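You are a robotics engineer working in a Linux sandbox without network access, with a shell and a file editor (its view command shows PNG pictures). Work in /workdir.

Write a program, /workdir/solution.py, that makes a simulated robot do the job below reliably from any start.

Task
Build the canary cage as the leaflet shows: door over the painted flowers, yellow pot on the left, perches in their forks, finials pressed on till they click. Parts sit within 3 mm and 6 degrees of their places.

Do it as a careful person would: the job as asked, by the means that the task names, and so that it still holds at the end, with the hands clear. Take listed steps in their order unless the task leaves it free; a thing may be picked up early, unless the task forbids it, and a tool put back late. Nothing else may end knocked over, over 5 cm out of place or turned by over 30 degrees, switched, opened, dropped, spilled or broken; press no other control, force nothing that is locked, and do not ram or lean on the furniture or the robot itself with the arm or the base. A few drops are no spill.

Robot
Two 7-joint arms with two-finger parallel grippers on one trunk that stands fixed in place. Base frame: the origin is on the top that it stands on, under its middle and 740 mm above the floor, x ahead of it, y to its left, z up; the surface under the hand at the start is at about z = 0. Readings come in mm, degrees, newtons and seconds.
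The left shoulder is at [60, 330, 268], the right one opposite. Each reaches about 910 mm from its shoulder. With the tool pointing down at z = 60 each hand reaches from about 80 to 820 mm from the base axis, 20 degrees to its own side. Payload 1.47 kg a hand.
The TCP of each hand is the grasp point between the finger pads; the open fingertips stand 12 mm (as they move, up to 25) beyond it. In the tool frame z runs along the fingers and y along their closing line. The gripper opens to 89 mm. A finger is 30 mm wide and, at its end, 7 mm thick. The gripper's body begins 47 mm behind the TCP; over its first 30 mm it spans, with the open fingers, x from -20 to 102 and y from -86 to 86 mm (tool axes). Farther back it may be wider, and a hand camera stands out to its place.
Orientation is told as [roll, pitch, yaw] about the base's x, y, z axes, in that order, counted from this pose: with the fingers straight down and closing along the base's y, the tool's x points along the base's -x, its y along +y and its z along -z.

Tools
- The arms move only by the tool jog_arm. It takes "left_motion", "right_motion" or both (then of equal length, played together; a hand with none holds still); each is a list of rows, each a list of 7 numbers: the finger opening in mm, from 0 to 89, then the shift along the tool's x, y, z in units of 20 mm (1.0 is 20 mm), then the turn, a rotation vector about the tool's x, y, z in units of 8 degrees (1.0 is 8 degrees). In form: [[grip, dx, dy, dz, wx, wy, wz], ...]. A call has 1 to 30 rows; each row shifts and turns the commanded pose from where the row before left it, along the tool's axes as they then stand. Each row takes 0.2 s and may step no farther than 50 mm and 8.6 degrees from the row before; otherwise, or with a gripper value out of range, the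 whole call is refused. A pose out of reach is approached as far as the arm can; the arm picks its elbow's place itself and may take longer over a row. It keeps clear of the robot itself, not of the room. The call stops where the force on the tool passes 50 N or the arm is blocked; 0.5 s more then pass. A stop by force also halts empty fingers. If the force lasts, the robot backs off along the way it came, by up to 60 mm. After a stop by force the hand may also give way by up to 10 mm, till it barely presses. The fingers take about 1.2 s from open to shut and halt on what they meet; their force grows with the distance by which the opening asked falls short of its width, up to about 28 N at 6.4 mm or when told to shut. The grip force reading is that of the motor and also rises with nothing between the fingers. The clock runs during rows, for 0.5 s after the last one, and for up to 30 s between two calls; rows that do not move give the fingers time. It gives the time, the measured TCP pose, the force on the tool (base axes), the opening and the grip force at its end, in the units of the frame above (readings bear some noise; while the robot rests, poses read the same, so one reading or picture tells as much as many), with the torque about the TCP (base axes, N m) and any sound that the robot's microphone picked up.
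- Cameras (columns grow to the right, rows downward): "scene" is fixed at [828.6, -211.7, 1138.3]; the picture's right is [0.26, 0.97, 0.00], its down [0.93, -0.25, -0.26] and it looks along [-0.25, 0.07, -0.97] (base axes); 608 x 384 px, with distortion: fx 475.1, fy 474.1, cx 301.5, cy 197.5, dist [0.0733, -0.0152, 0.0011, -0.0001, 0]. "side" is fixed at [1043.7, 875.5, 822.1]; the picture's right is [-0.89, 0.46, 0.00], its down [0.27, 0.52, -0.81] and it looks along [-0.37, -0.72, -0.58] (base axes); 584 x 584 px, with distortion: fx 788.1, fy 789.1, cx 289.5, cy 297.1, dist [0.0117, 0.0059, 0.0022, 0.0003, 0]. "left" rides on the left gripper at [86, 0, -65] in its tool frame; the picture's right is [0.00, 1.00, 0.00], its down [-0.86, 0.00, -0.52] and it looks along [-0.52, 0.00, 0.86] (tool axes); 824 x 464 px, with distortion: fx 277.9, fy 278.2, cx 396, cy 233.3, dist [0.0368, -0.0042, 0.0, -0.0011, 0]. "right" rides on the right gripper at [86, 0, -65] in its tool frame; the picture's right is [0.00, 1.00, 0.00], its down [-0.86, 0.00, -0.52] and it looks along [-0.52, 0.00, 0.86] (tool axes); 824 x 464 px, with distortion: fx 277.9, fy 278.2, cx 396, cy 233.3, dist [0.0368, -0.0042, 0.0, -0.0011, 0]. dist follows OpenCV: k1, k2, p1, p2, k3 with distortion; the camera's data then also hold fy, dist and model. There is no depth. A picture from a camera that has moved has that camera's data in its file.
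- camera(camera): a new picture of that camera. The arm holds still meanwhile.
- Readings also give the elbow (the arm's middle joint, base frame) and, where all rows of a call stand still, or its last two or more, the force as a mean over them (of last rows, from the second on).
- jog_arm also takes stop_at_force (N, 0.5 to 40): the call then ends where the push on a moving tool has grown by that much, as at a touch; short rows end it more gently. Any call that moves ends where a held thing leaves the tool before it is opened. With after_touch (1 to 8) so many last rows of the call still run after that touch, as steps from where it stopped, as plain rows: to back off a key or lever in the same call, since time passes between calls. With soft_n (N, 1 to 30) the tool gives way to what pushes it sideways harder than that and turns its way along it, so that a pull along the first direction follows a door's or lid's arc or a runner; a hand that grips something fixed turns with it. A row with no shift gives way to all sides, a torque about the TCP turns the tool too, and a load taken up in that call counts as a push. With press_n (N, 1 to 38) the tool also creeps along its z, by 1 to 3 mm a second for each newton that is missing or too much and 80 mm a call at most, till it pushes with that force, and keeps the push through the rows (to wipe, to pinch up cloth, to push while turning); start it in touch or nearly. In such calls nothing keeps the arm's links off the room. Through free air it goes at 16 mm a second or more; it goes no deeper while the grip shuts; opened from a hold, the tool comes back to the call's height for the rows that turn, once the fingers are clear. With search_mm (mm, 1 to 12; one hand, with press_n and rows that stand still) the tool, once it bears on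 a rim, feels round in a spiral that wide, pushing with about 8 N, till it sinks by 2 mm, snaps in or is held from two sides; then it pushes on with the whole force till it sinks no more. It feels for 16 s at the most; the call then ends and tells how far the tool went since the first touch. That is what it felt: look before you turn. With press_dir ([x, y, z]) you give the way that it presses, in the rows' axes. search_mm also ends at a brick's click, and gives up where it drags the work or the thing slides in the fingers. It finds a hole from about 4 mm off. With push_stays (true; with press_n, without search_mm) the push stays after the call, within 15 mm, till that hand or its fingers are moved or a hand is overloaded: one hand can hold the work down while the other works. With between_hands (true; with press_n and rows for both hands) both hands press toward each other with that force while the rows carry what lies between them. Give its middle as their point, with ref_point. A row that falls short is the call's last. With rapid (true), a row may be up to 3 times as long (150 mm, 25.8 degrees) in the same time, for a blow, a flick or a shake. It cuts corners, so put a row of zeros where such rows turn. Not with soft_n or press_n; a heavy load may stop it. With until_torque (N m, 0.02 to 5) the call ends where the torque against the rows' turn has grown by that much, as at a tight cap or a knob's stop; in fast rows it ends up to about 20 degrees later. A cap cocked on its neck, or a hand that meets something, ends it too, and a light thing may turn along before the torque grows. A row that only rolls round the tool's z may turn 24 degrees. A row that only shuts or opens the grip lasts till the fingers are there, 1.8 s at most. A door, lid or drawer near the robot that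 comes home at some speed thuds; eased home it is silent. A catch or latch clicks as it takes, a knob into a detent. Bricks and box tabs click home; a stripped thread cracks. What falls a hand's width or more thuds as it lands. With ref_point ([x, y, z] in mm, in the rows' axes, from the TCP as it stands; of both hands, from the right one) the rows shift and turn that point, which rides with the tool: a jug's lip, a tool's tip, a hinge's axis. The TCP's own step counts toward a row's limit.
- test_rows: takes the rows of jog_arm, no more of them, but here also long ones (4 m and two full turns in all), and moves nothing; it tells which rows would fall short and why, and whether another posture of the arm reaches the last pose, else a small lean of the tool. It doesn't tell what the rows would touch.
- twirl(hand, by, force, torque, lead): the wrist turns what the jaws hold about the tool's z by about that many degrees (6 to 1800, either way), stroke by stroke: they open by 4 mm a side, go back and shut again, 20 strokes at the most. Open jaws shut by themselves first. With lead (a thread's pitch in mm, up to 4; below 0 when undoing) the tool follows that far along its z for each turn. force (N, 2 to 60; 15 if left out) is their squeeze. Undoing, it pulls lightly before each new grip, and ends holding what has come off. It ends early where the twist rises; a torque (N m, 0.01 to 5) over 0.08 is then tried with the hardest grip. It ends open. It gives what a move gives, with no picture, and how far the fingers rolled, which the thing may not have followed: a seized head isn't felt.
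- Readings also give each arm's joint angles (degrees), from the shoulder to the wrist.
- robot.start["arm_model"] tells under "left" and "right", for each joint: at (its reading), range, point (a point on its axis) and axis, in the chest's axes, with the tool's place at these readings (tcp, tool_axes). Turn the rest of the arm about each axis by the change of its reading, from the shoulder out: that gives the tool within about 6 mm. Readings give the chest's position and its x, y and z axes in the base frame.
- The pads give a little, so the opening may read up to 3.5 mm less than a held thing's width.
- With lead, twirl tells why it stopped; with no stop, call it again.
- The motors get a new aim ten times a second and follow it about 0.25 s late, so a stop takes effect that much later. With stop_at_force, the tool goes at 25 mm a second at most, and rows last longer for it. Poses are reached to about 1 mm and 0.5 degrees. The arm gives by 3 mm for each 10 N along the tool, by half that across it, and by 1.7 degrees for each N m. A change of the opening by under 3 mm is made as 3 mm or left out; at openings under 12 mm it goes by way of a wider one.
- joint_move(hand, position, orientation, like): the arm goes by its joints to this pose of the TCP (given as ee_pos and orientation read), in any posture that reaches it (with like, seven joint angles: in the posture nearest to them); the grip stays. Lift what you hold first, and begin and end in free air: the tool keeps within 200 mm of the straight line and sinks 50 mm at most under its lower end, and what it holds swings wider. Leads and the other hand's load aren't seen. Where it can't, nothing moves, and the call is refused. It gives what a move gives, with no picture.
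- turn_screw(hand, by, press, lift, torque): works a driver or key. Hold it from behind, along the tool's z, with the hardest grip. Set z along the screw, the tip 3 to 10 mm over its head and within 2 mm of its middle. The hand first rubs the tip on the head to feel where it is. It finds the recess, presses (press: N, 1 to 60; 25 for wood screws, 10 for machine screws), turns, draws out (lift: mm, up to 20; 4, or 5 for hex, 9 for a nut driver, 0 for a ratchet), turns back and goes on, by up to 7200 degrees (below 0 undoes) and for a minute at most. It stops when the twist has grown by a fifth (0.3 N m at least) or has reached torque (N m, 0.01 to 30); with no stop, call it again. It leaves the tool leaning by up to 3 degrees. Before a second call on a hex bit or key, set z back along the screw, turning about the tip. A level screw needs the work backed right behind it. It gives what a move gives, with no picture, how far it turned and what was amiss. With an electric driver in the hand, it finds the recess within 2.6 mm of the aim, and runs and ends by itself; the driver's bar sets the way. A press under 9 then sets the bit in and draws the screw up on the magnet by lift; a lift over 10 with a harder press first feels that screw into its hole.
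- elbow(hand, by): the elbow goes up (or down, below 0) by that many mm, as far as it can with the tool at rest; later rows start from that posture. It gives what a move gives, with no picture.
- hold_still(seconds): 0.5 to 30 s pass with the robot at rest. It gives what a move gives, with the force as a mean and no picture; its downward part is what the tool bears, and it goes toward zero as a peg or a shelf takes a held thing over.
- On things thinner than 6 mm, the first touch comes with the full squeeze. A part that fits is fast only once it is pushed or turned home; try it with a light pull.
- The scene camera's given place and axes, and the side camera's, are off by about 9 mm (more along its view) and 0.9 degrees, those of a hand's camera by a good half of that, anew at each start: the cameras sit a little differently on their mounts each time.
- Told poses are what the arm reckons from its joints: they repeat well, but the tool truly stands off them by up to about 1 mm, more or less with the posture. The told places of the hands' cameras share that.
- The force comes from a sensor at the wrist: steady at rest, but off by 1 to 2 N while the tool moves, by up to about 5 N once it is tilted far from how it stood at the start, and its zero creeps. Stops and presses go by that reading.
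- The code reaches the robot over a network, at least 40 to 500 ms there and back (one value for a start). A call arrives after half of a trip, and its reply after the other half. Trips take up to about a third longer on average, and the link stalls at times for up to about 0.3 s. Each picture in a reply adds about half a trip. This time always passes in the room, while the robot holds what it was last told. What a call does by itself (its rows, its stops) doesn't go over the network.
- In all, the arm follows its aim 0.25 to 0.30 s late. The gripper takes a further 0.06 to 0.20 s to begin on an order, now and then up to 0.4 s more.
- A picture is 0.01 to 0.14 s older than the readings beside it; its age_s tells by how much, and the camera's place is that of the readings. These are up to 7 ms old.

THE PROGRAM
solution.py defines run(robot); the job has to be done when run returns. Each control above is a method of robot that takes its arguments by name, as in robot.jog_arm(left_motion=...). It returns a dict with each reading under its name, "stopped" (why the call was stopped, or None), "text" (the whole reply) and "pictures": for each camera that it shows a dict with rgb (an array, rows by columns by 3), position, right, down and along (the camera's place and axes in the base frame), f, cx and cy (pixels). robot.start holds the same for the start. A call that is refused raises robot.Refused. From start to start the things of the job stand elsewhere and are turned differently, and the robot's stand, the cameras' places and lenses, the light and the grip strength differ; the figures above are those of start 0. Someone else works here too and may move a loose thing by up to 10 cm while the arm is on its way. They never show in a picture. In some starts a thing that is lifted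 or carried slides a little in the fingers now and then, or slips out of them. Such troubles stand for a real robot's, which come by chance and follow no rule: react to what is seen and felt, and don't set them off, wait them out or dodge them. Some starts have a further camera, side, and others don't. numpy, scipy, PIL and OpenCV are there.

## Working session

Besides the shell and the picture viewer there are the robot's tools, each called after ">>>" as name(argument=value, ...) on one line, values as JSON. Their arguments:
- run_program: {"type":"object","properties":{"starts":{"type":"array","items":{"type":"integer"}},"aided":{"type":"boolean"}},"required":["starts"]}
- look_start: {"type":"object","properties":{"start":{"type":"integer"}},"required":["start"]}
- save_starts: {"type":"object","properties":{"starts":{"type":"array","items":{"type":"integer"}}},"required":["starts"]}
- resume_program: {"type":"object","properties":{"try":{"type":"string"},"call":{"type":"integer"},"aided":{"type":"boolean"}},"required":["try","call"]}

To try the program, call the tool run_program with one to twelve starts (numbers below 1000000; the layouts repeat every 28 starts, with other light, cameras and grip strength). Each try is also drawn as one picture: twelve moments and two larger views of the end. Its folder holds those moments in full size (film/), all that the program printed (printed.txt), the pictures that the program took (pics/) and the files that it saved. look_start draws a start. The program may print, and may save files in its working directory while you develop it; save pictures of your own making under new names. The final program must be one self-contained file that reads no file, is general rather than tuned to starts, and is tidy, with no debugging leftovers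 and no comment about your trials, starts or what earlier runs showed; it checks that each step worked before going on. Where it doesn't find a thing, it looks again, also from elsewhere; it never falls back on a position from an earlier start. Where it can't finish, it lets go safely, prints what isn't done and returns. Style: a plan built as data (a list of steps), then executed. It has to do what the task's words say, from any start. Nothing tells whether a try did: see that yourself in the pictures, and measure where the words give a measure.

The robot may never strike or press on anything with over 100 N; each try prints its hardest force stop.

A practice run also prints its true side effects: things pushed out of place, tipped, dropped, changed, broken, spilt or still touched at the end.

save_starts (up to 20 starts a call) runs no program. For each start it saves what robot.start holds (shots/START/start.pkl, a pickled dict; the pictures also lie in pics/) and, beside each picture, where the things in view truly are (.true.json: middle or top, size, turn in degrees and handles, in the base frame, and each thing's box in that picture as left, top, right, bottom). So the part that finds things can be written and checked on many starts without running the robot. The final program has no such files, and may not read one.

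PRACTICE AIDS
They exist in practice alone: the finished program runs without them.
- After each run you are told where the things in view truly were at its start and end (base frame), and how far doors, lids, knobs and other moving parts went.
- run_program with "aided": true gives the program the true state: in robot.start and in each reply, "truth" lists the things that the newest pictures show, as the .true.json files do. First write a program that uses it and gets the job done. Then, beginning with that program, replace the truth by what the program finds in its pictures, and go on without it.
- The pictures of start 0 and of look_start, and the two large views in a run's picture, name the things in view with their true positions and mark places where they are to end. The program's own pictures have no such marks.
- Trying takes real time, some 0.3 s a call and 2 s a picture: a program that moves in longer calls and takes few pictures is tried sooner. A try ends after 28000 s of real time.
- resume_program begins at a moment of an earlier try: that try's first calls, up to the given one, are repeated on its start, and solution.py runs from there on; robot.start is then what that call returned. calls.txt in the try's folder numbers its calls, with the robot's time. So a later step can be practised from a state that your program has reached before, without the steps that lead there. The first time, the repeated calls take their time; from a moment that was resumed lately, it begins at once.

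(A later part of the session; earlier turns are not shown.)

```bash
cd /workdir && cat src/a_models.py
```

```text
"""Builds the canary cage with two arms.

The parts are found by matching their known shapes and colours to camera pictures.  The job is
a list of steps (see make_plan); each step is planned against what was seen, measured again just
before the fingers close and just before the part goes in, and checked afterwards.
Lengths are in mm, angles in degrees, and a pose is a 4 x 4 matrix in the robot's base frame.
"""
import itertools
from dataclasses import dataclass, field
from functools import cached_property, reduce

import cv2
import numpy as np
from scipy.optimize import least_squares
from scipy.spatial.transform import Rotation


class Trouble(Exception):
    """Something did not go as meant; the text says what."""


class NoWay(Trouble):
    """An arm can't get to a pose; it has not moved."""


class Lost(Trouble):
    """A thing is nowhere to be seen."""


class Slipped(Trouble):
    """The part has left the fingers."""


# ------------------------------------------------------------------------------------ geometry

X, Y, Z = 0, 1, 2
inv = np.linalg.inv


def shift(x=0.0, y=0.0, z=0.0):
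    """Translation; arrays of numbers give an array of poses."""
    offset = np.stack(np.broadcast_arrays(x, y, z), -1)
    pose = np.broadcast_to(np.eye(4), offset.shape[:-1] + (4, 4)).copy()
    pose[..., :3, 3] = offset
    return pose


def turn(axis, degrees):
    """Rotation about a coordinate axis; an array of angles gives an array of poses."""
    angle = np.radians(degrees)
    pose = np.broadcast_to(np.eye(4), np.shape(angle) + (4, 4)).copy()
    i, j = (axis + 1) % 3, (axis + 2) % 3
    pose[..., i, i] = pose[..., j, j] = np.cos(angle)
    pose[..., j, i] = np.sin(angle)
    pose[..., i, j] = -np.sin(angle)
    return pose


def flat(x, y, z=0.0, yaw=0.0):
    return shift(x, y, z) @ turn(Z, yaw)


def nudge(six):
    """The pose of a translation and a rotation vector."""
    pose = shift(*six[:3])
    pose[:3, :3] = Rotation.from_rotvec(six[3:6], degrees=True).as_matrix()
    return pose


def as_six(pose):
    return np.r_[pose[:3, 3], Rotation.from_matrix(pose[:3, :3]).as_rotvec(degrees=True)]


def apply(pose, points):
    return points @ np.swapaxes(pose[..., :3, :3], -1, -2) + pose[..., None, :3, 3]


def norm(vectors):
    return np.linalg.norm(vectors, axis=-1)


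def unit(vectors):
    return vectors / np.maximum(norm(vectors), 1e-9)[..., None]


def angle_between(a, b):
    return np.degrees(np.arccos(np.clip(np.sum(unit(a) * unit(b), -1), -1, 1)))


def grid(*values):
    return np.array(list(itertools.product(*values)), float)


@dataclass
class Solid:
    """A box, or a cylinder along its z."""
    pose: np.ndarray
    half: np.ndarray
    round: bool = False

    def moved(self, pose):
        return Solid(pose @ self.pose, self.half, self.round)


def box(length, width, low, high, x=0.0, y=0.0):
    return Solid(shift(x, y, (low + high) / 2), np.array([length, width, high - low]) / 2)


def cylinder(radius, low, high, x=0.0, y=0.0):
    return Solid(shift(x, y, (low + high) / 2), np.array([radius, radius, (high - low) / 2]), True)


def slices(profile, step):
    """Cylinders that make up a surface turned about z."""
    radii, heights = np.array(profile).T
    cuts = np.linspace(heights[0], heights[-1], 2 + int(np.ptp(heights) / step))
    return [cylinder(np.interp((a + b) / 2, heights, radii), a - 0.4, b + 0.4)
            for a, b in zip(cuts, cuts[1:])]


def distance_to(solids, points):
    """Signed distance from each point to the nearest solid."""
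    points = np.asarray(points, np.float32)
    nearest = np.full(points.shape[:-1], 1e4, np.float32)
    for solid in solids:
        pose = solid.pose.astype(np.float32)
        x, y, z = np.moveaxis(np.abs((points - pose[:3, 3]) @ pose[:3, :3]), -1, 0)
        a, b, c = solid.half.astype(np.float32)
        x, y = (np.hypot(x, y) - a, x - 1e4) if solid.round else (x - a, y - b)
        z = z - c
        outside = np.sqrt(np.maximum(x, 0) ** 2 + np.maximum(y, 0) ** 2 + np.maximum(z, 0) ** 2)
        nearest = np.minimum(nearest, outside + np.minimum(np.maximum(np.maximum(x, y), z), 0))
    return nearest


def hidden_by(solids, points, eye, grow=-0.55):
    """Which of the points a solid hides from the eye."""
    hidden = np.zeros(len(points), bool)
    for solid in solids:
        start = (points - solid.pose[:3, 3]) @ solid.pose[:3, :3]
        way = (eye - points) @ solid.pose[:3, :3] + 1e-9
        half = solid.half + grow
        a, b = (-half - start) / way, (half - start) / way
        enter, leave = np.minimum(a, b).max(1), np.maximum(a, b).min(1)
        if solid.round:
            size = np.sum(way[:, :2] ** 2, 1)
            middle = -np.sum(start[:, :2] * way[:, :2], 1) / size
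            spread = middle ** 2 - (np.sum(start[:, :2] ** 2, 1) - half[0] ** 2) / size
            spread = np.sqrt(np.maximum(spread, 0))
            enter, leave = np.maximum(enter, middle - spread), np.minimum(leave, middle + spread)
        hidden |= np.maximum(enter, 0) < np.minimum(leave, 1)
    return hidden


# ------------------------------------------------------------------------------------- gripper

DOWN = np.diag([-1.0, 1.0, -1.0, 1.0])      # the tool at roll, pitch and yaw 0
EYE = shift(86, 0, -65) @ turn(Y, -31.15) @ turn(Z, 90)      # a hand's camera in the tool frame


def fingertip(opening):
    """How far the fingertips stand beyond the TCP."""
    return np.sqrt(55 ** 2 - (opening / 2 - 9) ** 2) - 30.04


def gripper_spheres(opening):
    """Rows of x, y, z and radius that cover the hand; the radii include a safety margin."""
    tip, y = fingertip(opening), opening / 2
    knuckle = 42 + 0.42 * opening, -46 - 0.2 * opening
    side = [(x, y + 3.5, tip - 3.5, 4.4) for x in (-12.5, -4, 4, 12.5)]
    side += [(x, y + 7, tip - z, 8.5) for x in (-9.5, 0, 9.5) for z in (15, 26, 37)]
    side += [(x, y + 9, tip - 52, 12) for x in (-7, 7)]
    side += [(0, (y + 9 + knuckle[0]) / 2, (tip - 50 + knuckle[1]) / 2, 14), (0, *knuckle, 17)]
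    side += [(x, 40, -60, 18) for x in (-9, 25)] + [(8, 24, z, 35) for z in (-77, -110, -145)]
    middle = [(85, 0, -77, 29), (55, 0, -105, 18), (-42, 0, -97, 29), (-42, 0, -124, 29),
              (0, 0, -180, 52), (0, 0, -225, 55), (0, 0, -270, 55)]
    return np.vstack([side, np.array(side) * (1, -1, 1, 1), middle])


def finger_solids(opening):
    """What the hand's own camera sees of the fingers."""
    tip, solids = fingertip(opening), []
    for sign in (-1, 1):
        solids += [box(34, 9, tip - 45, tip + 1, y=sign * (opening / 2 + 3.5)),
                   box(34, 16, tip - 60, tip - 8, y=sign * (opening / 2 + 7)),
                   box(34, 46, tip - 90, tip - 48, y=sign * (opening / 2 + 23))]
    return solids


@dataclass
class Grasp:
    tool: np.ndarray        # the tool's pose in the part's frame
    width: float            # of the part between the pads
    opening: float          # of the fingers on their way in and out
    cost: float = 0.0
    steady: bool = True     # good enough to fit the part into the cage with


def pinch(at, width, gap, cost=0.0, steady=True):
    """The grasp that has its fingertips at the pose `at`."""
    return Grasp(at @ shift(z=-fingertip(width)), width, width + 2 * gap, cost, steady)


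def from_above(x, y, z, yaw, tilt=0.0):
    """Fingers down, the camera toward `yaw`; a tilt above 0 swings the camera upward."""
    return flat(x, y, z, yaw + 180) @ DOWN @ turn(Y, tilt)


# --------------------------------------------------------------------------------- part models

SOCKETS = ((-105, -70), (105, -70), (105, 70), (-105, 70))
MAT_TOP, TRAY_FLOOR, BASE_TOP, POST_TOP, ROOF_TOP = 14.0, 27.5, 34.0, 175.0, 182.0
HALF_TURN = turn(Z, np.array([0, 180]))
ANY_TURN = turn(Z, np.arange(0, 360, 15))


def line(a, b, spacing=8.0):
    """Points along an edge, each followed by the edge's direction."""
    a, b = np.array(a, float), np.array(b, float)
    count = max(3, int(norm(b - a) / spacing))
    along = (np.arange(count)[:, None] + 1) / (count + 1)
    return np.c_[a + (b - a) * along, np.tile(unit(b - a), (count, 1))]


def loop(corners, spacing=8.0):
    return np.vstack([line(a, b, spacing) for a, b in zip(corners, np.roll(corners, -1, 0))])


def corners(length, width, z, x=0.0, y=0.0):
    return np.array([(x + a * length / 2, y + b * width / 2, z)
                     for a, b in ((-1, -1), (1, -1), (1, 1), (-1, 1))])


def rectangle(length, width, z, x=0.0, y=0.0, spacing=8.0):
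    return loop(corners(length, width, z, x, y), spacing)


def uprights(length, width, low, high, x=0.0, y=0.0, spacing=8.0):
    return np.vstack([line(p, p + (0, 0, high - low), spacing)
                      for p in corners(length, width, low, x, y)])


def circle(radius, z, x=0.0, y=0.0, count=24):
    a = np.arange(count) * 2 * np.pi / count
    return np.c_[x + radius * np.cos(a), y + radius * np.sin(a), z + 0 * a,
                 -np.sin(a), np.cos(a), 0 * a]


def marks(colour, weight, *groups):
    """Points that show a colour, or (with a weight below 0) that lie just beside it."""
    return colour, weight, np.vstack([points[:, :3] for points in groups])


@dataclass
class Model:
    """Shape and looks of one kind of thing.  Its origin is the middle of its underside."""
    colours: tuple
    solids: list
    edges: list                                         # sharp edges, as from line()
    marks: list = field(default_factory=list)           # for finding it from afar
    profile: tuple = ()                                 # (r, z) points of a surface turned about z
    opaque: list = None                                 # where that differs from the solids
    rests: list = field(default_factory=lambda: [np.eye(4)])    # ways to lie on a level top
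    leanings: list = field(default_factory=list)        # ways to lean on the edge of a mat
    grounds: tuple = (0.0, MAT_TOP)                     # heights of the tops it may lie on
    symmetry: np.ndarray = field(default_factory=lambda: np.eye(4)[None])
    grasps: list = field(default_factory=list)
    round: bool = False
    glossy: bool = False                                # its colour may not show at its edges
    lift: float = 30.0                                  # rise that frees it from where it is kept
    play: tuple = (4, 0.5, 4, 0.7, 5, 0.7)              # how it may shift and turn in the fingers

    @cached_property
    def spheres(self):
        """Rows of x, y, z and radius that stand for the thing while it is carried."""
        rows = []
        for solid in self.solids:
            radius = solid.half.min()
            reach = solid.half - radius
            centres = grid(*[np.linspace(-r, r, 1 + int(np.ceil(r / 11))) for r in reach])
            grown = radius * (1.1 if solid.round else 1.3)
            rows.append(np.c_[apply(solid.pose, centres), np.full(len(centres), grown)])
        return np.vstack(rows)

    @cached_property
    def middle(self):
        return (self.spheres[:, :3].min(0) + self.spheres[:, :3].max(0)) / 2

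    @cached_property
    def size(self):
        return 2 * (norm(self.spheres[:, :3] - self.middle) + self.spheres[:, 3]).max()


def base_model():
    return Model(
        ('green',), [box(250, 180, 0, 34)],
        [rectangle(250, 180, 34), rectangle(172, 102, 34), rectangle(250, 180, 0, spacing=20)]
        + [rectangle(21, 21, 34, x, y, spacing=4) for x, y in SOCKETS],
        [marks('green', 1, rectangle(230, 160, 34, spacing=20), rectangle(190, 120, 34, spacing=20)),
         marks('green', -0.7, rectangle(280, 210, 25, spacing=25)),
         marks('red', -0.7, grid((-60, 0, 60), (-35, 0, 35), [34]))],
        grounds=(0.0,), symmetry=HALF_TURN, lift=0.0,
        grasps=[pinch(from_above(x, y, 27, yaw + side), 39, 8)
                for x, y, yaw in ((0, 70.5, 0), (0, -70.5, 0), (105.5, 0, 90), (-105.5, 0, 90))
                for side in (0, 180)])


def tray_model():
    walls = [box(170, 1.5, 0, 18, y=s * 49.25) for s in (-1, 1)]
    walls += [box(1.5, 100, 0, 18, x=s * 84.25) for s in (-1, 1)]
    floor = np.vstack([grid(np.linspace(-72, 72, 9), (-36, -28, 28, 36), [6]),
                       grid((-55, -20, 0, 20, 55), (-8, 8), [6])])
    beside = rectangle(196, 126, 10, spacing=16)
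    return Model(
        ('sand', 'grey'),
        walls + [box(170, 100, 0, 3.5)] + [cylinder(21.5, 3.5, 12.3, x) for x in (-55, 55)],
        [rectangle(170, 100, 18), rectangle(167, 97, 3.5)]
        + [circle(r, 12.3, x) for x in (-55, 55) for r in (19, 21.5)],
        [marks('sand', 1, floor), marks('sand', -0.8, beside),
         marks('mat', 0.2, beside), marks('mat', -0.5, floor)],
        symmetry=HALF_TURN, lift=40.0, play=(4, 0.7, 3, 3, 4, 0.7),
        grasps=[pinch(from_above(x, -48.7, 5.5, yaw), 3, 6.5, abs(x) / 20)
                for yaw in (0, 180) for x in (0, -20, 20)])


def roof_model():
    return Model(
        ('green', 'red'),
        [box(244, 174, 0, 7), box(180, 130, 7, 20), box(150, 108, 20, 35), box(110, 70, 35, 49),
         cylinder(13, 49, 74), box(28, 5, 74, 101)],
        [rectangle(244, 174, 7), rectangle(180, 130, 7, spacing=10)]
        + [circle(4, 7, x, y, 10) for x, y in SOCKETS],
        [marks('red', 0.5, grid(np.linspace(-75, 75, 6), (-50, -25, 25, 50), [20])),
         marks('green', 0.5, rectangle(220, 156, 7, spacing=22)),
         marks('green', -0.4, rectangle(270, 200, 7, spacing=25))],
        opaque=[box(244, 174, 0, 7), box(150, 106, 7, 20), box(110, 72, 20, 35),
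                box(80, 44, 35, 49), cylinder(13, 49, 74)],
        symmetry=HALF_TURN, lift=50.0, play=(3, 0.7, 3, 2, 4, 3),
        grasps=[pinch(from_above(0, 0, 57 + abs(tilt) / 6, yaw, tilt), 26, 9, abs(yaw) / 40)
                for yaw in (0, -25, 25) for tilt in (0, -15, 15)])


def post_model():
    """The grooves are in the +x and +y faces."""
    grooves = [loop([(5.4, -3.7, 165), (10, -3.7, 165), (10, 3.7, 165), (5.4, 3.7, 165)]),
               loop([(-3.7, 5.4, 165), (-3.7, 10, 165), (3.7, 10, 165), (3.7, 5.4, 165)])]
    return Model(
        ('wood',), [box(20, 20, 0, 165), cylinder(3, 165, 184)],
        [rectangle(20, 20, 165, spacing=2.5), rectangle(20, 20, 2, spacing=2.5),
         uprights(20, 20, 2, 165)] + [np.delete(g, slice(3, 6), 0) for g in grooves],
        [marks('wood', 1, grid([0], [0], np.linspace(8, 158, 16))),
         marks('wood', -0.7, grid((-19, 19), (-19, 19), np.linspace(8, 158, 6)),
               grid([0], [0], (-10, -18)))],
        profile=((3, 166), (3, 180)),
        rests=[np.eye(4)] + [shift(z=10) @ turn(Y, 90) @ turn(Z, a) for a in range(0, 360, 90)],
        lift=36.0,
        grasps=[pinch(from_above(0, 0, 152, yaw, tilt) @ shift(z=10), 20, 7,
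                      (tilt / 30) ** 2)
                for yaw in range(0, 360, 90) for tilt in (0, -15, 15, -30, 30, -45, 45)])


def panel_model(length, forks):
    """The forks stand out of the +y face."""
    end = length / 2
    frame = [box(12, 6, 0, 140, x=s * (end - 6)) for s in (-1, 1)]
    frame += [box(length, 6, z, z + 12) for z in (0, 62, 128)]
    holders = [box(21, 14, 63, 81, x, 10) for x in (-44, 44) if forks]
    edges = []
    for y in (-3, 3):
        edges += [line((12 - end, y, z), (end - 12, y, z)) for z in (0, 128, 140)]
        edges += [line((x, y, 3), (x, y, 137)) for x in (-end, end)]
    edges += [line((x, -3.5, z), (x, 3.5, z), 1.2) for x in (-end, end) for z in (2, 138)]
    grasps = []
    for yaw, x, depth, tilt in grid((0, 180), (0, 28, 48, 68), (19, 32), range(-40, 41, 10)):
        at = turn(Z, yaw) @ from_above(x, 0, 134, 0, tilt) @ shift(z=depth - 6)
        grasp = pinch(at, 6, 7, (tilt / 25) ** 2 + (x / 70) ** 2 + (depth - 19) / 60)
        eye = turn(Z, yaw) @ grasp.tool @ EYE
        foot = apply(inv(eye), np.array([[end, 0, 0]]))[0]
        on_pads = x < end - 26 and depth + abs(tilt) / 2.5 < 45
        if on_pads and eye[X, 3] > end + 8 and -0.75 < foot[Y] / foot[Z] < 0.1:
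            grasps.append(grasp)
    return Model(
        ('wood',), [box(length, 6, 0, 140)] + holders, edges,
        [marks('wood', 1, grid(np.linspace(6 - end, end - 6, 9), [0], (68, 134)),
               grid((6 - end, end - 6), [0], (40, 100)))],
        opaque=frame + holders, symmetry=np.eye(4)[None] if forks else HALF_TURN,
        grasps=grasps)


def perch_model():
    """Its z runs along the stick, from the middle."""
    rolls = turn(Z, np.arange(0, 360, 10))
    return Model(
        ('bark',), [cylinder(6, -65, 65)], [circle(6, z, count=16) for z in (-65, 65)],
        [marks('bark', 1, grid([0], [0], np.linspace(-60, 60, 14))),
         marks('bark', -0.7, grid([0], (-12, 12), np.linspace(-60, 60, 7)),
               grid([0], [0], (-78, -72, 72, 78)))],
        profile=((6, -65), (6, 65)),
        rests=[shift(z=6) @ turn(Y, -90)], round=True,
        symmetry=np.vstack([rolls, turn(X, 180) @ rolls]),
        grasps=[pinch(turn(Y, 90) @ from_above(0, 0, 0, 0, tilt) @ shift(z=depth), 12, 4,
                      (tilt / 20) ** 2 + (8 - depth) / 5)
                for tilt in (0, -12, 12, -24, 24) for depth in (7, 4)])


def lathe_grasps(width, gap, heights, slants):
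    """Grasps across a round part: the fingertips' edge crosses its axis at one of the heights."""
    grasps = []
    for tilt, height, aside in grid(slants, heights, (-9, -4, 0, 4, 9)):
        cost = (height - heights[0]) / 10 + (aside / 14) ** 2 + min(abs(tilt), 60) / 80
        if abs(tilt) <= 60 and (tilt or not aside):
            at = from_above(0, 0, height, 0, tilt) @ shift(x=aside)
            grasps.append(pinch(at, width, gap, cost, abs(tilt) <= 45))
    for tilt, depth in grid((-120, -105, -90, -75, 75, 90, 105, 120), (0.22 * width, 0.3 * width)):
        at = from_above(0, 0, heights[1], 0, tilt) @ shift(z=depth)
        grasps.append(pinch(at, width, gap, 1.2 - depth / width, False))
    return grasps


def pot_model(colour):
    return Model(
        (colour,), [cylinder(18, 0, 30)], [circle(17, 0), circle(18, 30, count=40), circle(14.5, 30, count=40)],
        [marks(colour, 1, circle(16, 29, count=12), circle(13, 23, count=8), circle(13, 12, count=8)),
         marks(colour, -0.6, circle(28, 15, count=12), grid([0], [0], (-14, 44)))],
        profile=((17.3, 1), (18, 30)), opaque=slices(((17, 0), (18, 30)), 8),
        rests=[np.eye(4), shift(z=18) @ turn(Y, -90), shift(z=30) @ turn(Y, 180)],
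        leanings=[shift(z=10) @ turn(Y, -35)],
        round=True, glossy=True, symmetry=ANY_TURN, lift=40.0,
        grasps=lathe_grasps(36, 7, (12, 16, 20), (0, -15, 15, -30, 30, -45, 45, -60, 60)))


def finial_model():
    profile = (8.7, 0), (8.4, 14), (6, 18.3), (7.3, 21.5), (0.6, 29)
    lengthwise = [pinch(shift(z=14.5) @ turn(X, 90) @ from_above(0, 0, -5, yaw), 29, 5, 2.5, False)
                  for yaw in (0, 180)]
    return Model(
        ('white',), [cylinder(9, 0, 17), cylinder(6, 17, 28)], [circle(4, 0, count=12)],
        [marks('white', 1, grid((-4, 4), (-4, 4), (3, 8, 13)), grid([0], [0], (19, 23))),
         marks('white', -0.8, circle(15, 8, count=10), circle(12, 24, count=6),
               grid([0], [0], (-8, 36)))],
        profile=profile, opaque=slices(profile, 1.5),
        rests=[np.eye(4), shift(z=9) @ turn(Y, -90)], round=True, symmetry=ANY_TURN, lift=40.0,
        grasps=lathe_grasps(18, 5, (3, 6, 9), (0, -15, 15, -30, 30, -45, 45, -60, 60)) + lengthwise)


def fingers_model():
    """The outlines of the wide open fingertips, in the tool frame."""
    edges = [line((13.1, s * 47, 12), (13.1, s * 52, 12), 0.5) for s in (-1, 1)]
    edges += [line((-6, s * 44.95, 11), (11, s * 44.95, 11), 1.5) for s in (-1, 1)]
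    return Model(('black',), [], edges)


FINGERS = fingers_model()
POST, PERCH, FINIAL = post_model(), perch_model(), finial_model()
LONG_PANEL, END_PANEL = panel_model(197, True), panel_model(127, False)

# The kit board: a mat with racks that keep the wooden parts.
RACKED = (
    [(f'post {i + 1}', POST, flat(25 - 55 * i, 118, MAT_TOP, 90)) for i in range(4)]
    + [('back panel', LONG_PANEL, flat(-50, -40, MAT_TOP, -90)),
       ('end panel 1', END_PANEL, flat(-148, -5, MAT_TOP, 90)),
       ('end panel 2', END_PANEL, flat(-100, -5, MAT_TOP, 90)),
       ('door panel', LONG_PANEL, flat(5, -40, MAT_TOP, 90))]
    + [(f'perch {i + 1}', PERCH, flat(55 + 43 * i, -70, 28, 90) @ turn(Y, -90)) for i in range(2)])


def board_model():
    racks = [(201, 36, 34, -57.5, 118), (23, 138, 28, -148, -5), (23, 138, 28, -100, -5),
             (23, 208, 28, -50, -40), (23, 208, 28, 5, -40)]
    cradles = [box(21, 8, MAT_TOP, 28, x, -70 + y) for x in (55, 98) for y in (-45, 45)]
    bare = np.vstack([grid((120, 140, 160), np.linspace(-140, 140, 8), [MAT_TOP]),
                      grid((-160, -120, -80), (-140, -100), [MAT_TOP])])
    return Model(
        ('mat', 'wood'),
        [box(340, 300, 0, MAT_TOP)] + [box(a, b, MAT_TOP, z, x, y) for a, b, z, x, y in racks]
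        + cradles,
        [rectangle(340, 300, MAT_TOP)] + [rectangle(*rack, spacing=12) for rack in racks],
        [marks('mat', 0.6, bare), marks('mat', -0.6, rectangle(366, 326, 7, spacing=30)),
         marks('wood', 0.4, *[rectangle(a - 8, b - 8, z, x, y, 40) for a, b, z, x, y in racks])],
        grounds=(0.0,))


def mat_model():
    """The mat on which roof, tray and finials are laid out."""
    return Model(
        ('mat',), [box(340, 280, 0, MAT_TOP)], [rectangle(340, 280, MAT_TOP)],
        [marks('mat', 1.5, grid(np.linspace(-160, 160, 12), np.linspace(-130, 130, 10), [12])),
         marks('mat', -1, rectangle(366, 306, 7, spacing=20))],
        grounds=(0.0,), symmetry=HALF_TURN)


def leaflet_model():
    slope = shift(z=3.5) @ turn(X, 60)
    columns, rows = np.array([-153, -51, 51, 153]), np.array([45, 132, 218])
    margins = np.vstack([grid(np.r_[columns - 46, 204], range(12, 290, 30), [0]),
                         grid(columns, (6, 96, 185, 292), [0])])
    return Model(
        ('paper',), [box(430, 299, -10, 2, y=148.5).moved(slope), box(424, 195, 0, 4, y=97)],
        [loop(apply(slope, corners(424, 297, 0, y=148.5)), 12)],
        [marks('paper', 0.6, apply(slope, margins)),
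         marks('paper', -0.3, apply(slope, grid(columns, rows, [0]))),
         marks('paper', -0.6, apply(slope, rectangle(456, 329, 0, y=148.5, spacing=30)[:, :3])),
         marks('red', 0.4, apply(slope, grid((128, 140, 166, 178), (30, 45, 60), [0])))],
        opaque=[box(444, 317, -3, 12, y=148.5).moved(slope)], grounds=(0.0,))


class Part:
    """One thing in the room.  It rides on its holder: another part, an arm or nothing."""

    def __init__(self, name, model):
        self.name, self.model = name, model
        self.holder = self.local = None

    @property
    def known(self):
        return self.local is not None

    @property
    def pose(self):
        return self.local if self.holder is None else self.holder.pose @ self.local

    @pose.setter
    def pose(self, pose):
        self.local = pose if self.holder is None else inv(self.holder.pose) @ pose

    def put(self, pose, holder=None):
        self.holder = holder
        self.pose = pose

    @property
    def middle(self):
        return apply(self.pose, self.model.middle[None])[0]

    def solids(self, opaque=False):
        pose = self.pose
        return [s.moved(pose) for s in (opaque and self.model.opaque or self.model.solids)]
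```

```bash
cd /workdir && cat src/b_vision.py
```

```text
# -------------------------------------------------------------------------------------- vision

# Ranges of ln(red / green), ln(blue / green) and ln(brightness / that of the table).
COLOURS = {
    'green': [((-1.2, -0.25), (-0.45, -0.02), (-2.0, 1.0))],
    'red': [((0.4, 1.3), (-0.6, 0.05), (-2.0, 1.0))],
    'mat': [((-0.6, -0.13), (0.07, 0.32), (-1.5, 1.0))],
    'blue': [((-1.4, -0.1), (0.31, 1.3), (-2.0, 1.2)), ((-0.3, -0.08), (0.16, 0.4), (0.35, 1.2))],
    'yellow': [((-0.05, 0.35), (-2.2, -0.6), (-2.0, 1.5)), ((-0.02, 0.12), (-0.7, -0.25), (0.2, 1.5))],
    'wood': [((0.11, 0.42), (-0.85, -0.29), (-1.5, 1.5))],
    'bark': [((0.2, 0.7), (-0.5, -0.05), (-1.6, 0.1))],
    'sand': [((-0.09, 0.09), (-0.26, -0.05), (0.1, 1.2))],
    'grey': [((-0.12, 0.12), (-0.2, 0.1), (-1.0, 1.2))],
    'white': [((-0.12, 0.12), (-0.14, 0.1), (0.25, 1.5))],
    'black': [((-0.3, 0.3), (-0.3, 0.3), (-4.0, -0.4))],
    'paper': [((-0.14, 0.1), (-0.09, 0.12), (0.0, 1.5))],
}
SOFTNESS = 0.06, 0.05, 0.15
# How far a camera may differ from what is told: place, turn, focal length (%), centre (pixels).
CAMERA_SPREAD = np.array([5, 5, 7, 0.6, 0.6, 0.6, 0.4, 0.8, 0.8])
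POSTURE_SPREAD = np.array([0.6, 0.6, 0.6, 0.15, 0.15, 0.15])      # the tool off its told pose
PROFILE_STEP, EDGE_NOISE = 0.5, 0.7     # pixels
TABLE = (50, -780), (950, 780)          # corners of the area in which things are looked for
random = np.random.default_rng(1)


class View:
    """A picture with its camera; for a hand's camera also with the tool's pose and its opening."""

    def __init__(self, picture, correction, tool=None, opening=89.0):
        self.picture, self.tool = picture, tool
        self.cover = [] if tool is None else [solid.moved(tool) for solid in finger_solids(opening)]
        axes = np.array([picture[name] for name in ('right', 'down', 'along')]).T
        self.told = shift(*picture['position'])
        self.told[:3, :3] = Rotation.from_matrix(axes).as_matrix()
        self.correct(correction)
        self.light = cv2.GaussianBlur((picture['rgb'] / np.float32(255)) ** 2, (0, 0), 0.7)
        self.corner = np.array(self.light.shape[1::-1]) - 1
        self.maps = {}

    def correct(self, correction):
        self.correction, self.pose = correction, self.told @ nudge(correction)
        self.eye = self.pose[:3, 3]
        self.focal = np.array([self.picture['f'], self.picture['fy']]) * (1 + correction[6] / 100)
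        self.centre = np.array([self.picture['cx'], self.picture['cy']]) - 0.4 + correction[7:]

    def project(self, points):
        local = (points - self.eye) @ self.pose[:3, :3]
        ahead = local[..., Z] > 0.3 * norm(local)
        x, y = np.moveaxis(local[..., :2] / np.maximum(local[..., 2:], 1e-3), -1, 0)
        x, y = np.where(ahead, x, 3.0), np.where(ahead, y, 0.0)
        k1, k2, p1, p2, k3 = self.picture['dist']
        r = np.minimum(x * x + y * y, 4.0)
        bulge = 1 + r * (k1 + r * (k2 + r * k3))
        return self.centre + self.focal * np.stack([
            x * bulge + 2 * p1 * x * y + p2 * (r + 2 * x * x),
            y * bulge + 2 * p2 * x * y + p1 * (r + 2 * y * y)], -1)

    def inside(self, pixels, border=4):
        return np.all((pixels > border) & (pixels < self.corner - border), -1)

    def sees(self, points, solids):
        seen = self.inside(self.project(points))
        seen[seen] = ~hidden_by(self.cover + list(solids), points[seen], self.eye)
        return seen

    def pick(self, image, pixels):
        """The values of the pixels nearest to these places."""
        column, row = np.moveaxis(np.clip(np.rint(pixels), 0, self.corner).astype(int), -1, 0)
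        return image[row, column]

    @cached_property
    def tones(self):
        red, green, blue = np.moveaxis(np.log(np.sqrt(self.light) + 0.016), -1, 0)
        dull = (np.abs(red - green - 0.07) < 0.09) & (np.abs(blue - green + 0.18) < 0.11)
        table = np.percentile(green[dull & (green > -1.7)], 45) if dull.mean() > 0.03 else -0.9
        return red - green, blue - green, green - table

    def colour(self, *names):
        """How well each pixel shows one of the colours, from 0 to 1."""
        for name in set(names) - set(self.maps):
            within = [[np.minimum(tone - low, high - tone) / soft
                       for tone, (low, high), soft in zip(self.tones, ranges, SOFTNESS)]
                      for ranges in COLOURS[name]]
            self.maps[name] = np.clip(np.min(within, 1).max(0) + 0.5, 0, 1)
        return reduce(np.maximum, [self.maps[name] for name in names])


def anneal(score, starts, spread, count=600):
    """A random search from several starts, in ever smaller steps; gives the best row."""
    for scale in (1, 0.6, 0.35, 0.2, 0.1, 0.05):
        parents = starts[random.integers(len(starts), size=count)]
        trials = np.vstack([starts, parents + scale * spread * random.normal(size=parents.shape)])
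        starts = trials[np.argsort(-score(trials, scale))[:max(3, int(24 * scale))]]
    return starts[0]


def likeness(views, model, poses):
    """How well the colours in the pictures agree with the model at each pose; 1 at best."""
    total = 0.0
    for view in views:
        for colour, weight, points in model.marks:
            pixels = view.project(apply(poses, points))
            inside = view.inside(pixels, 0)
            share = np.sum(view.pick(view.colour(colour), pixels) * inside, -1)
            total = total + weight * share / np.maximum(inside.sum(-1), 0.7 * len(points))
    return total / len(views)


def detect(views, model, solids, near=None, radius=None, count=1, grounds=()):
    """Rough poses in which the pictures may show the model lying, each with its likeness."""
    colour, _, points = model.marks[0]
    step = np.clip(model.size / 12, 3, 16)
    low, high = TABLE if near is None else (near[:2] - radius, near[:2] + radius)
    places = grid(*[np.arange(a, b, step) for a, b in zip(low, high)], [0])
    found = []
    for rest, ground in itertools.product(model.rests + model.leanings, (*model.grounds, *grounds)):
        pivot = apply(rest, points).mean(0)
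        spots = places + (0, 0, ground + pivot[Z])
        for view in views:
            scale = view.focal[0] / norm(spots.mean(0) - view.eye) if len(spots) else 0
            blur = np.ones((1 + 2 * int(model.size * scale / 8),) * 2, np.uint8)
            spots = spots[view.pick(cv2.dilate(view.colour(colour), blur), view.project(spots)) > 0.6]
            spots = spots[view.sees(spots, solids)]
        turning = abs(rest[Z, Z]) < 0.99 or not model.round
        yaws = np.arange(0, 360, 30 if model.size < 60 else 8) if turning else [0]
        lying = shift(*-pivot) @ rest

        def score(rows, _=None):
            return likeness(views, model, flat(*rows.T) @ lying)

        rows = np.c_[np.repeat(spots, len(yaws), 0), np.tile(yaws, len(spots))]
        scores = np.concatenate([score(part) for part in np.array_split(rows, 1 + len(rows) // 5000)])
        for _ in range(count):
            if len(rows):
                best = anneal(score, rows[[scores.argmax()]], np.array([step, step, 0, 6 * turning]), 120)
                found.append((score(best[None])[0], flat(*best) @ lying))
                apart = norm(rows[:, :2] - best[:2]) > model.size / 2
                rows, scores = rows[apart], scores[apart]
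    return sorted(found, key=lambda item: -item[0])


def outline(profile, eye):
    """Points that may lie on the outline of a turned surface, with their directions."""
    rows = [circle(r, z, count=int(4 + 2 * r)) for r, z in profile]
    for (r0, z0), (r1, z1) in zip(profile, profile[1:]):
        side = (r0 + (r1 - r0) * (eye[Z] - z0) / (z1 - z0)) / norm(eye[:2])
        for sign in (-1, 1) if abs(side) < 1 else ():
            a = np.arctan2(eye[Y], eye[X]) + sign * np.arccos(side)
            rows.append(line((r0 * np.cos(a), r0 * np.sin(a), z0),
                             (r1 * np.cos(a), r1 * np.sin(a), z1), max(1.5, (z1 - z0) / 20)))
    return rows


class Edges:
    """Where a picture should show the edges of a model at a pose, and the edges it has there."""

    def __init__(self, view, model, pose, solids):
        eye, own = apply(inv(pose), view.eye[None])[0], model.opaque or model.solids
        rows = np.vstack(model.edges + outline(model.profile, eye))
        sharp = np.arange(len(rows)) < sum(map(len, model.edges))
        points, rays = rows[:, :3], unit(rows[:, :3] - eye)
        aside = np.cross(rays, rows[:, 3:])
        keep = (norm(aside) > 0.2) & ~hidden_by(own, points, eye)
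        keep[keep] = view.sees(apply(pose, points[keep]), solids)
        points, rays, aside = points[keep], rays[keep], unit(aside[keep])
        filled = [hidden_by(own, eye + 9 * (points + 1.2 * sign * aside - eye), eye, 0) for sign in (1, -1)]
        inward = filled[0] * 1 - filled[1]
        keep = np.flatnonzero(sharp[keep] | (inward != 0))
        cells = np.floor(view.project(apply(pose, points[keep])) / 1.5)
        keep = keep[np.unique(cells @ (1, 4096), return_index=True)[1]]
        self.view, self.model, self.pose, self.points = view, model, pose, points[keep]
        self.outer = inward[keep] != 0      # on the outline; `across` then points into the model
        self.pixels = view.project(apply(pose, self.points))
        along = unit(view.project(apply(pose, self.points + np.cross(aside, rays)[keep])) - self.pixels)
        self.along, self.across = along, along[:, ::-1] * (-1, 1) * np.where(inward[keep] < 0, -1, 1)[:, None]

    def offsets(self, pose):
        """How far across itself each edge is moved in the picture by another pose."""
        return np.sum((self.view.project(apply(pose, self.points)) - self.pixels) * self.across, -1)

    def scan(self, reach):
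        """Looks across each edge for steps in the light that have the model's colour on a side."""
        self.steps = PROFILE_STEP * np.arange(-int(reach / PROFILE_STEP), int(reach / PROFILE_STEP) + 1)
        self.strength = self.place = np.zeros((0, len(self.steps)))
        if not len(self.points):
            return self
        wide = np.r_[self.steps[0] + PROFILE_STEP * np.arange(-4, 0), self.steps,
                     self.steps[-1] + PROFILE_STEP * np.arange(1, 5)]
        places = self.pixels[:, None] + self.across[:, None] * wide[:, None]
        light = sum(cv2.remap(self.view.light, (places + k * self.along[:, None]).astype(np.float32),
                              None, cv2.INTER_LINEAR, borderMode=cv2.BORDER_REPLICATE)
                    for k in (-1, 0, 1))
        slope = norm(light[:, 2:] - light[:, :-2])
        before, at, after = slope[:, 2:-4], slope[:, 3:-3], slope[:, 4:-2]
        contrast = norm(light[:, 8:] - light[:, :-8]) / (norm(light[:, 8:] + light[:, :-8]) + 0.1)
        colour = self.view.pick(self.view.colour(*self.model.colours), places)
        within, beside = colour[:, 8:], colour[:, :-8]
        if self.model is FINIAL:        # in shade it is known only by being brighter than the ground
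            brighter = light[:, 8:, 0] > light[:, :-8, 0]
            within, beside = np.maximum(within, 0.6) * brighter, beside * 0.7
        fitting = np.where(self.outer[:, None], within * (1 - 0.6 * beside), np.maximum(within, beside))
        peak = (at > before) & (at >= after)
        least = 0.8 if self.model.glossy else 0.2
        self.strength = peak * np.clip(contrast / 0.1 - 0.3, 0, 1) * (least + (1 - least) * fitting)
        self.place = self.steps + PROFILE_STEP / 2 * (before - after) / np.minimum(
            before - 2 * at + after, -1e-9)
        return self

    def nearness(self, blur):
        """For each place across each edge, how near and how clear a step is, from 0 to 1."""
        gaps = (self.steps[:, None] - self.steps) / blur
        return np.minimum(self.strength @ np.exp(-gaps ** 2 / 2), 1)

    def match(self, blur):
        """The offset of the step that each edge is taken to be, and a weight for it."""
        weights = self.strength * np.exp(-np.minimum(self.place / blur, 20) ** 2 / 2)
        rows, best = np.arange(len(weights)), weights.argmax(1)
        return np.clip(self.place[rows, best], -20, 20), weights[rows, best]


@dataclass
class Fit:
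    pose: np.ndarray
    support: float      # share of the expected edges that the pictures show
    count: int          # of the expected edge points


def fit(views, model, pose, solids, spread, frame=None, riders=()):
    """Moves a model to where its edges agree with the pictures.

    `spread` tells how far the pose may be off, in shifts and turns about the axes of `frame`.
    `riders` are further models that move with it, each with its pose on it.
    """
    if frame is None:
        frame = shift(*apply(pose, model.middle[None])[0])
    spread, six = np.array(spread, float), np.zeros(6)
    pieces = [(model, np.eye(4)), *riders]

    def posed(values):
        return frame @ nudge(values * spread) @ inv(frame) @ pose

    def sighted():
        now, edges = posed(six), []
        for piece, local in pieces:
            screens = solids + [solid.moved(now @ place) for other, place in pieces
                                if place is not local for solid in other.opaque or other.solids]
            edges += [Edges(view, piece, now @ local, screens) for view in views]
        moves = [posed(six + 0.01 * step) @ inv(now) for step in np.eye(6)]
        slopes = [np.concatenate([e.offsets(move @ e.pose) for e in edges]) for move in moves]
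        return edges, np.array(slopes).T * 100

    for width in (1.0, 0.3):
        edges, slopes = sighted()
        if len(slopes) < 6:
            return Fit(pose, 0.0, 0)
        sway = width * np.percentile(norm(slopes), 70)
        reach = np.clip(4 * sway, 4, 70)
        edges, rows, tables = [e.scan(reach) for e in edges], np.arange(len(slopes)), {}

        def score(trials, scale):
            blur = max(0.7, 0.3 * scale * sway)
            if blur not in tables:
                tables[blur] = np.vstack([e.nearness(blur) for e in edges])
            index = np.rint((trials @ slopes.T - edges[0].steps[0]) / PROFILE_STEP).astype(int)
            values = tables[blur][rows, np.clip(index, 0, len(edges[0].steps) - 1)]
            return values.mean(1) - 0.006 * np.sum((six + trials) ** 2, 1)

        six = six + anneal(score, np.zeros((1, 6)), width * np.ones(6), 2500)
    for blur in (1.5, 1.0, 0.7, 0.6):
        edges, slopes = sighted()
        offsets, weights = np.hstack([e.scan(4).match(blur) for e in edges])
        normal = slopes.T * weights / EDGE_NOISE ** 2
        six = six + np.linalg.solve(normal @ slopes + np.eye(6), normal @ offsets - six)
    return Fit(posed(six), weights.mean() if len(weights) else 0.0, len(weights))


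def recognise(views, model, solids, near, radius, grounds=(), guesses=()):
    """The fits of a thing near a place, each with a score; the best comes first.

    `grounds` are heights of further tops that it may lie on, `guesses` poses that it may have.
    """
    def scored(pose, spread, handicap=0.0):
        found = fit(views, model, pose, solids, spread)
        evidence = found.support * found.count / (found.count + 12)
        return evidence + likeness(views, model, found.pose) / 2 - handicap, found

    count = 1 if radius < model.size else 3
    results = [scored(guess, (3, 3, 1, 1.5, 1.5, 2)) for guess in guesses]
    for _, rough in detect(views, model, solids, near, radius, count, grounds)[:8 * count]:
        middle = shift(*apply(rough, model.middle[None])[0])
        lying = abs(rough[Z, Z]) < 0.5
        for pose in (rough, middle @ turn(Z, 180) @ inv(middle) @ rough)[:1 + lying]:
            results.append(scored(pose, (4, 4, 0.5, 0.5, 0.5, min(1500 / model.size, 25))))
    results.sort(key=lambda item: -item[0])
    if len(views) > 1:      # it may lean on something
        results += [scored(found.pose, (4, 4, 4, 10, 10, 10), 0.07) for _, found in results[:6]]
    return sorted(results, key=lambda item: -item[0])


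def calibrate(views, base):
    """Finds the correction of a hand's camera from its pictures of the base and the fingertips.

    Gives the correction, the pose at which this arm sees the base, and the misfit in pixels.
    """
    model, tool, sets = base.model, views[0].tool, []
    for view in views:
        pose = base.pose
        for _, rough in detect([view], model, [], base.middle, 45)[:1]:
            pose = nearest_twin(model, rough, pose)
        sets.append(Edges(view, model, fit([view], model, pose, [], (5, 5, 5, 1, 1, 2)).pose, []).scan(4))
    spread = np.r_[CAMERA_SPREAD, 30, 30, 5, np.tile(POSTURE_SPREAD, len(views))]

    def arrange(values):
        camera, (x, y, yaw), errors = np.split(values * spread, [9, 12])
        for view in views:
            view.correct(camera)
        return base.pose @ flat(x, y, 0, yaw), errors.reshape(-1, 6)

    def gaps(values):
        pose, errors = arrange(values)
        poses = [pose @ nudge(error) for error in errors] + [tool]
        return np.concatenate([(edges.offsets(pose) - offsets)[weights > 0.3]
                               for edges, pose, (offsets, weights) in zip(sets, poses, matches)])

    def residuals(values, scale):
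        gap = gaps(values)
        return np.r_[np.sign(gap) * scale * np.sqrt(np.log1p((gap / scale) ** 2)), values / 2]

    values = np.zeros(len(spread))
    for last in (False, True):
        matches = [edges.match(1.2) for edges in sets]
        for scale in (20, 2, 0.5):
            values = least_squares(residuals, values, args=(scale,)).x
        pose = arrange(values)[0]
        if not last:
            views[0].cover = []
            seen = fit(views[:1], FINGERS, tool, [], (2, 2, 2, 0, 0, 0), tool).pose
            sets.append(Edges(views[0], FINGERS, seen, []).scan(4))
    return views[0].correction, pose, np.median(np.abs(gaps(values)))


def flower_contrast(view, pose, solids):
    """How much redder than the paint beside them the flowers' places look; None if hidden."""
    flowers = grid(np.add.outer((-28, 0, 28), (-5, 0, 5)).ravel(), [-90.6], (13, 18, 23))
    bare = grid((-90, -75, -60, 60, 75, 90), [-90.6], (13, 18, 23))
    reds = []
    for points in (apply(pose, flowers), apply(pose, bare)):
        seen = view.sees(points, solids)
        if seen.mean() < 0.45:
            return None
        reds.append(np.median(view.pick(view.light, view.project(points[seen]))[:, 0]))
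    return np.log((reds[0] + 0.002) / (reds[1] + 0.002))


def nearest_twin(model, pose, like):
    """Of the poses in which the model looks as it does at `pose`, the one most like `like`."""
    twins = pose @ model.symmetry
    twin = twins[np.sum(twins[:, :3, :3] * like[:3, :3], (1, 2)).argmax()]
    return twin @ turn(Z, as_six(inv(twin) @ like)[5]) if model.round else twin
```

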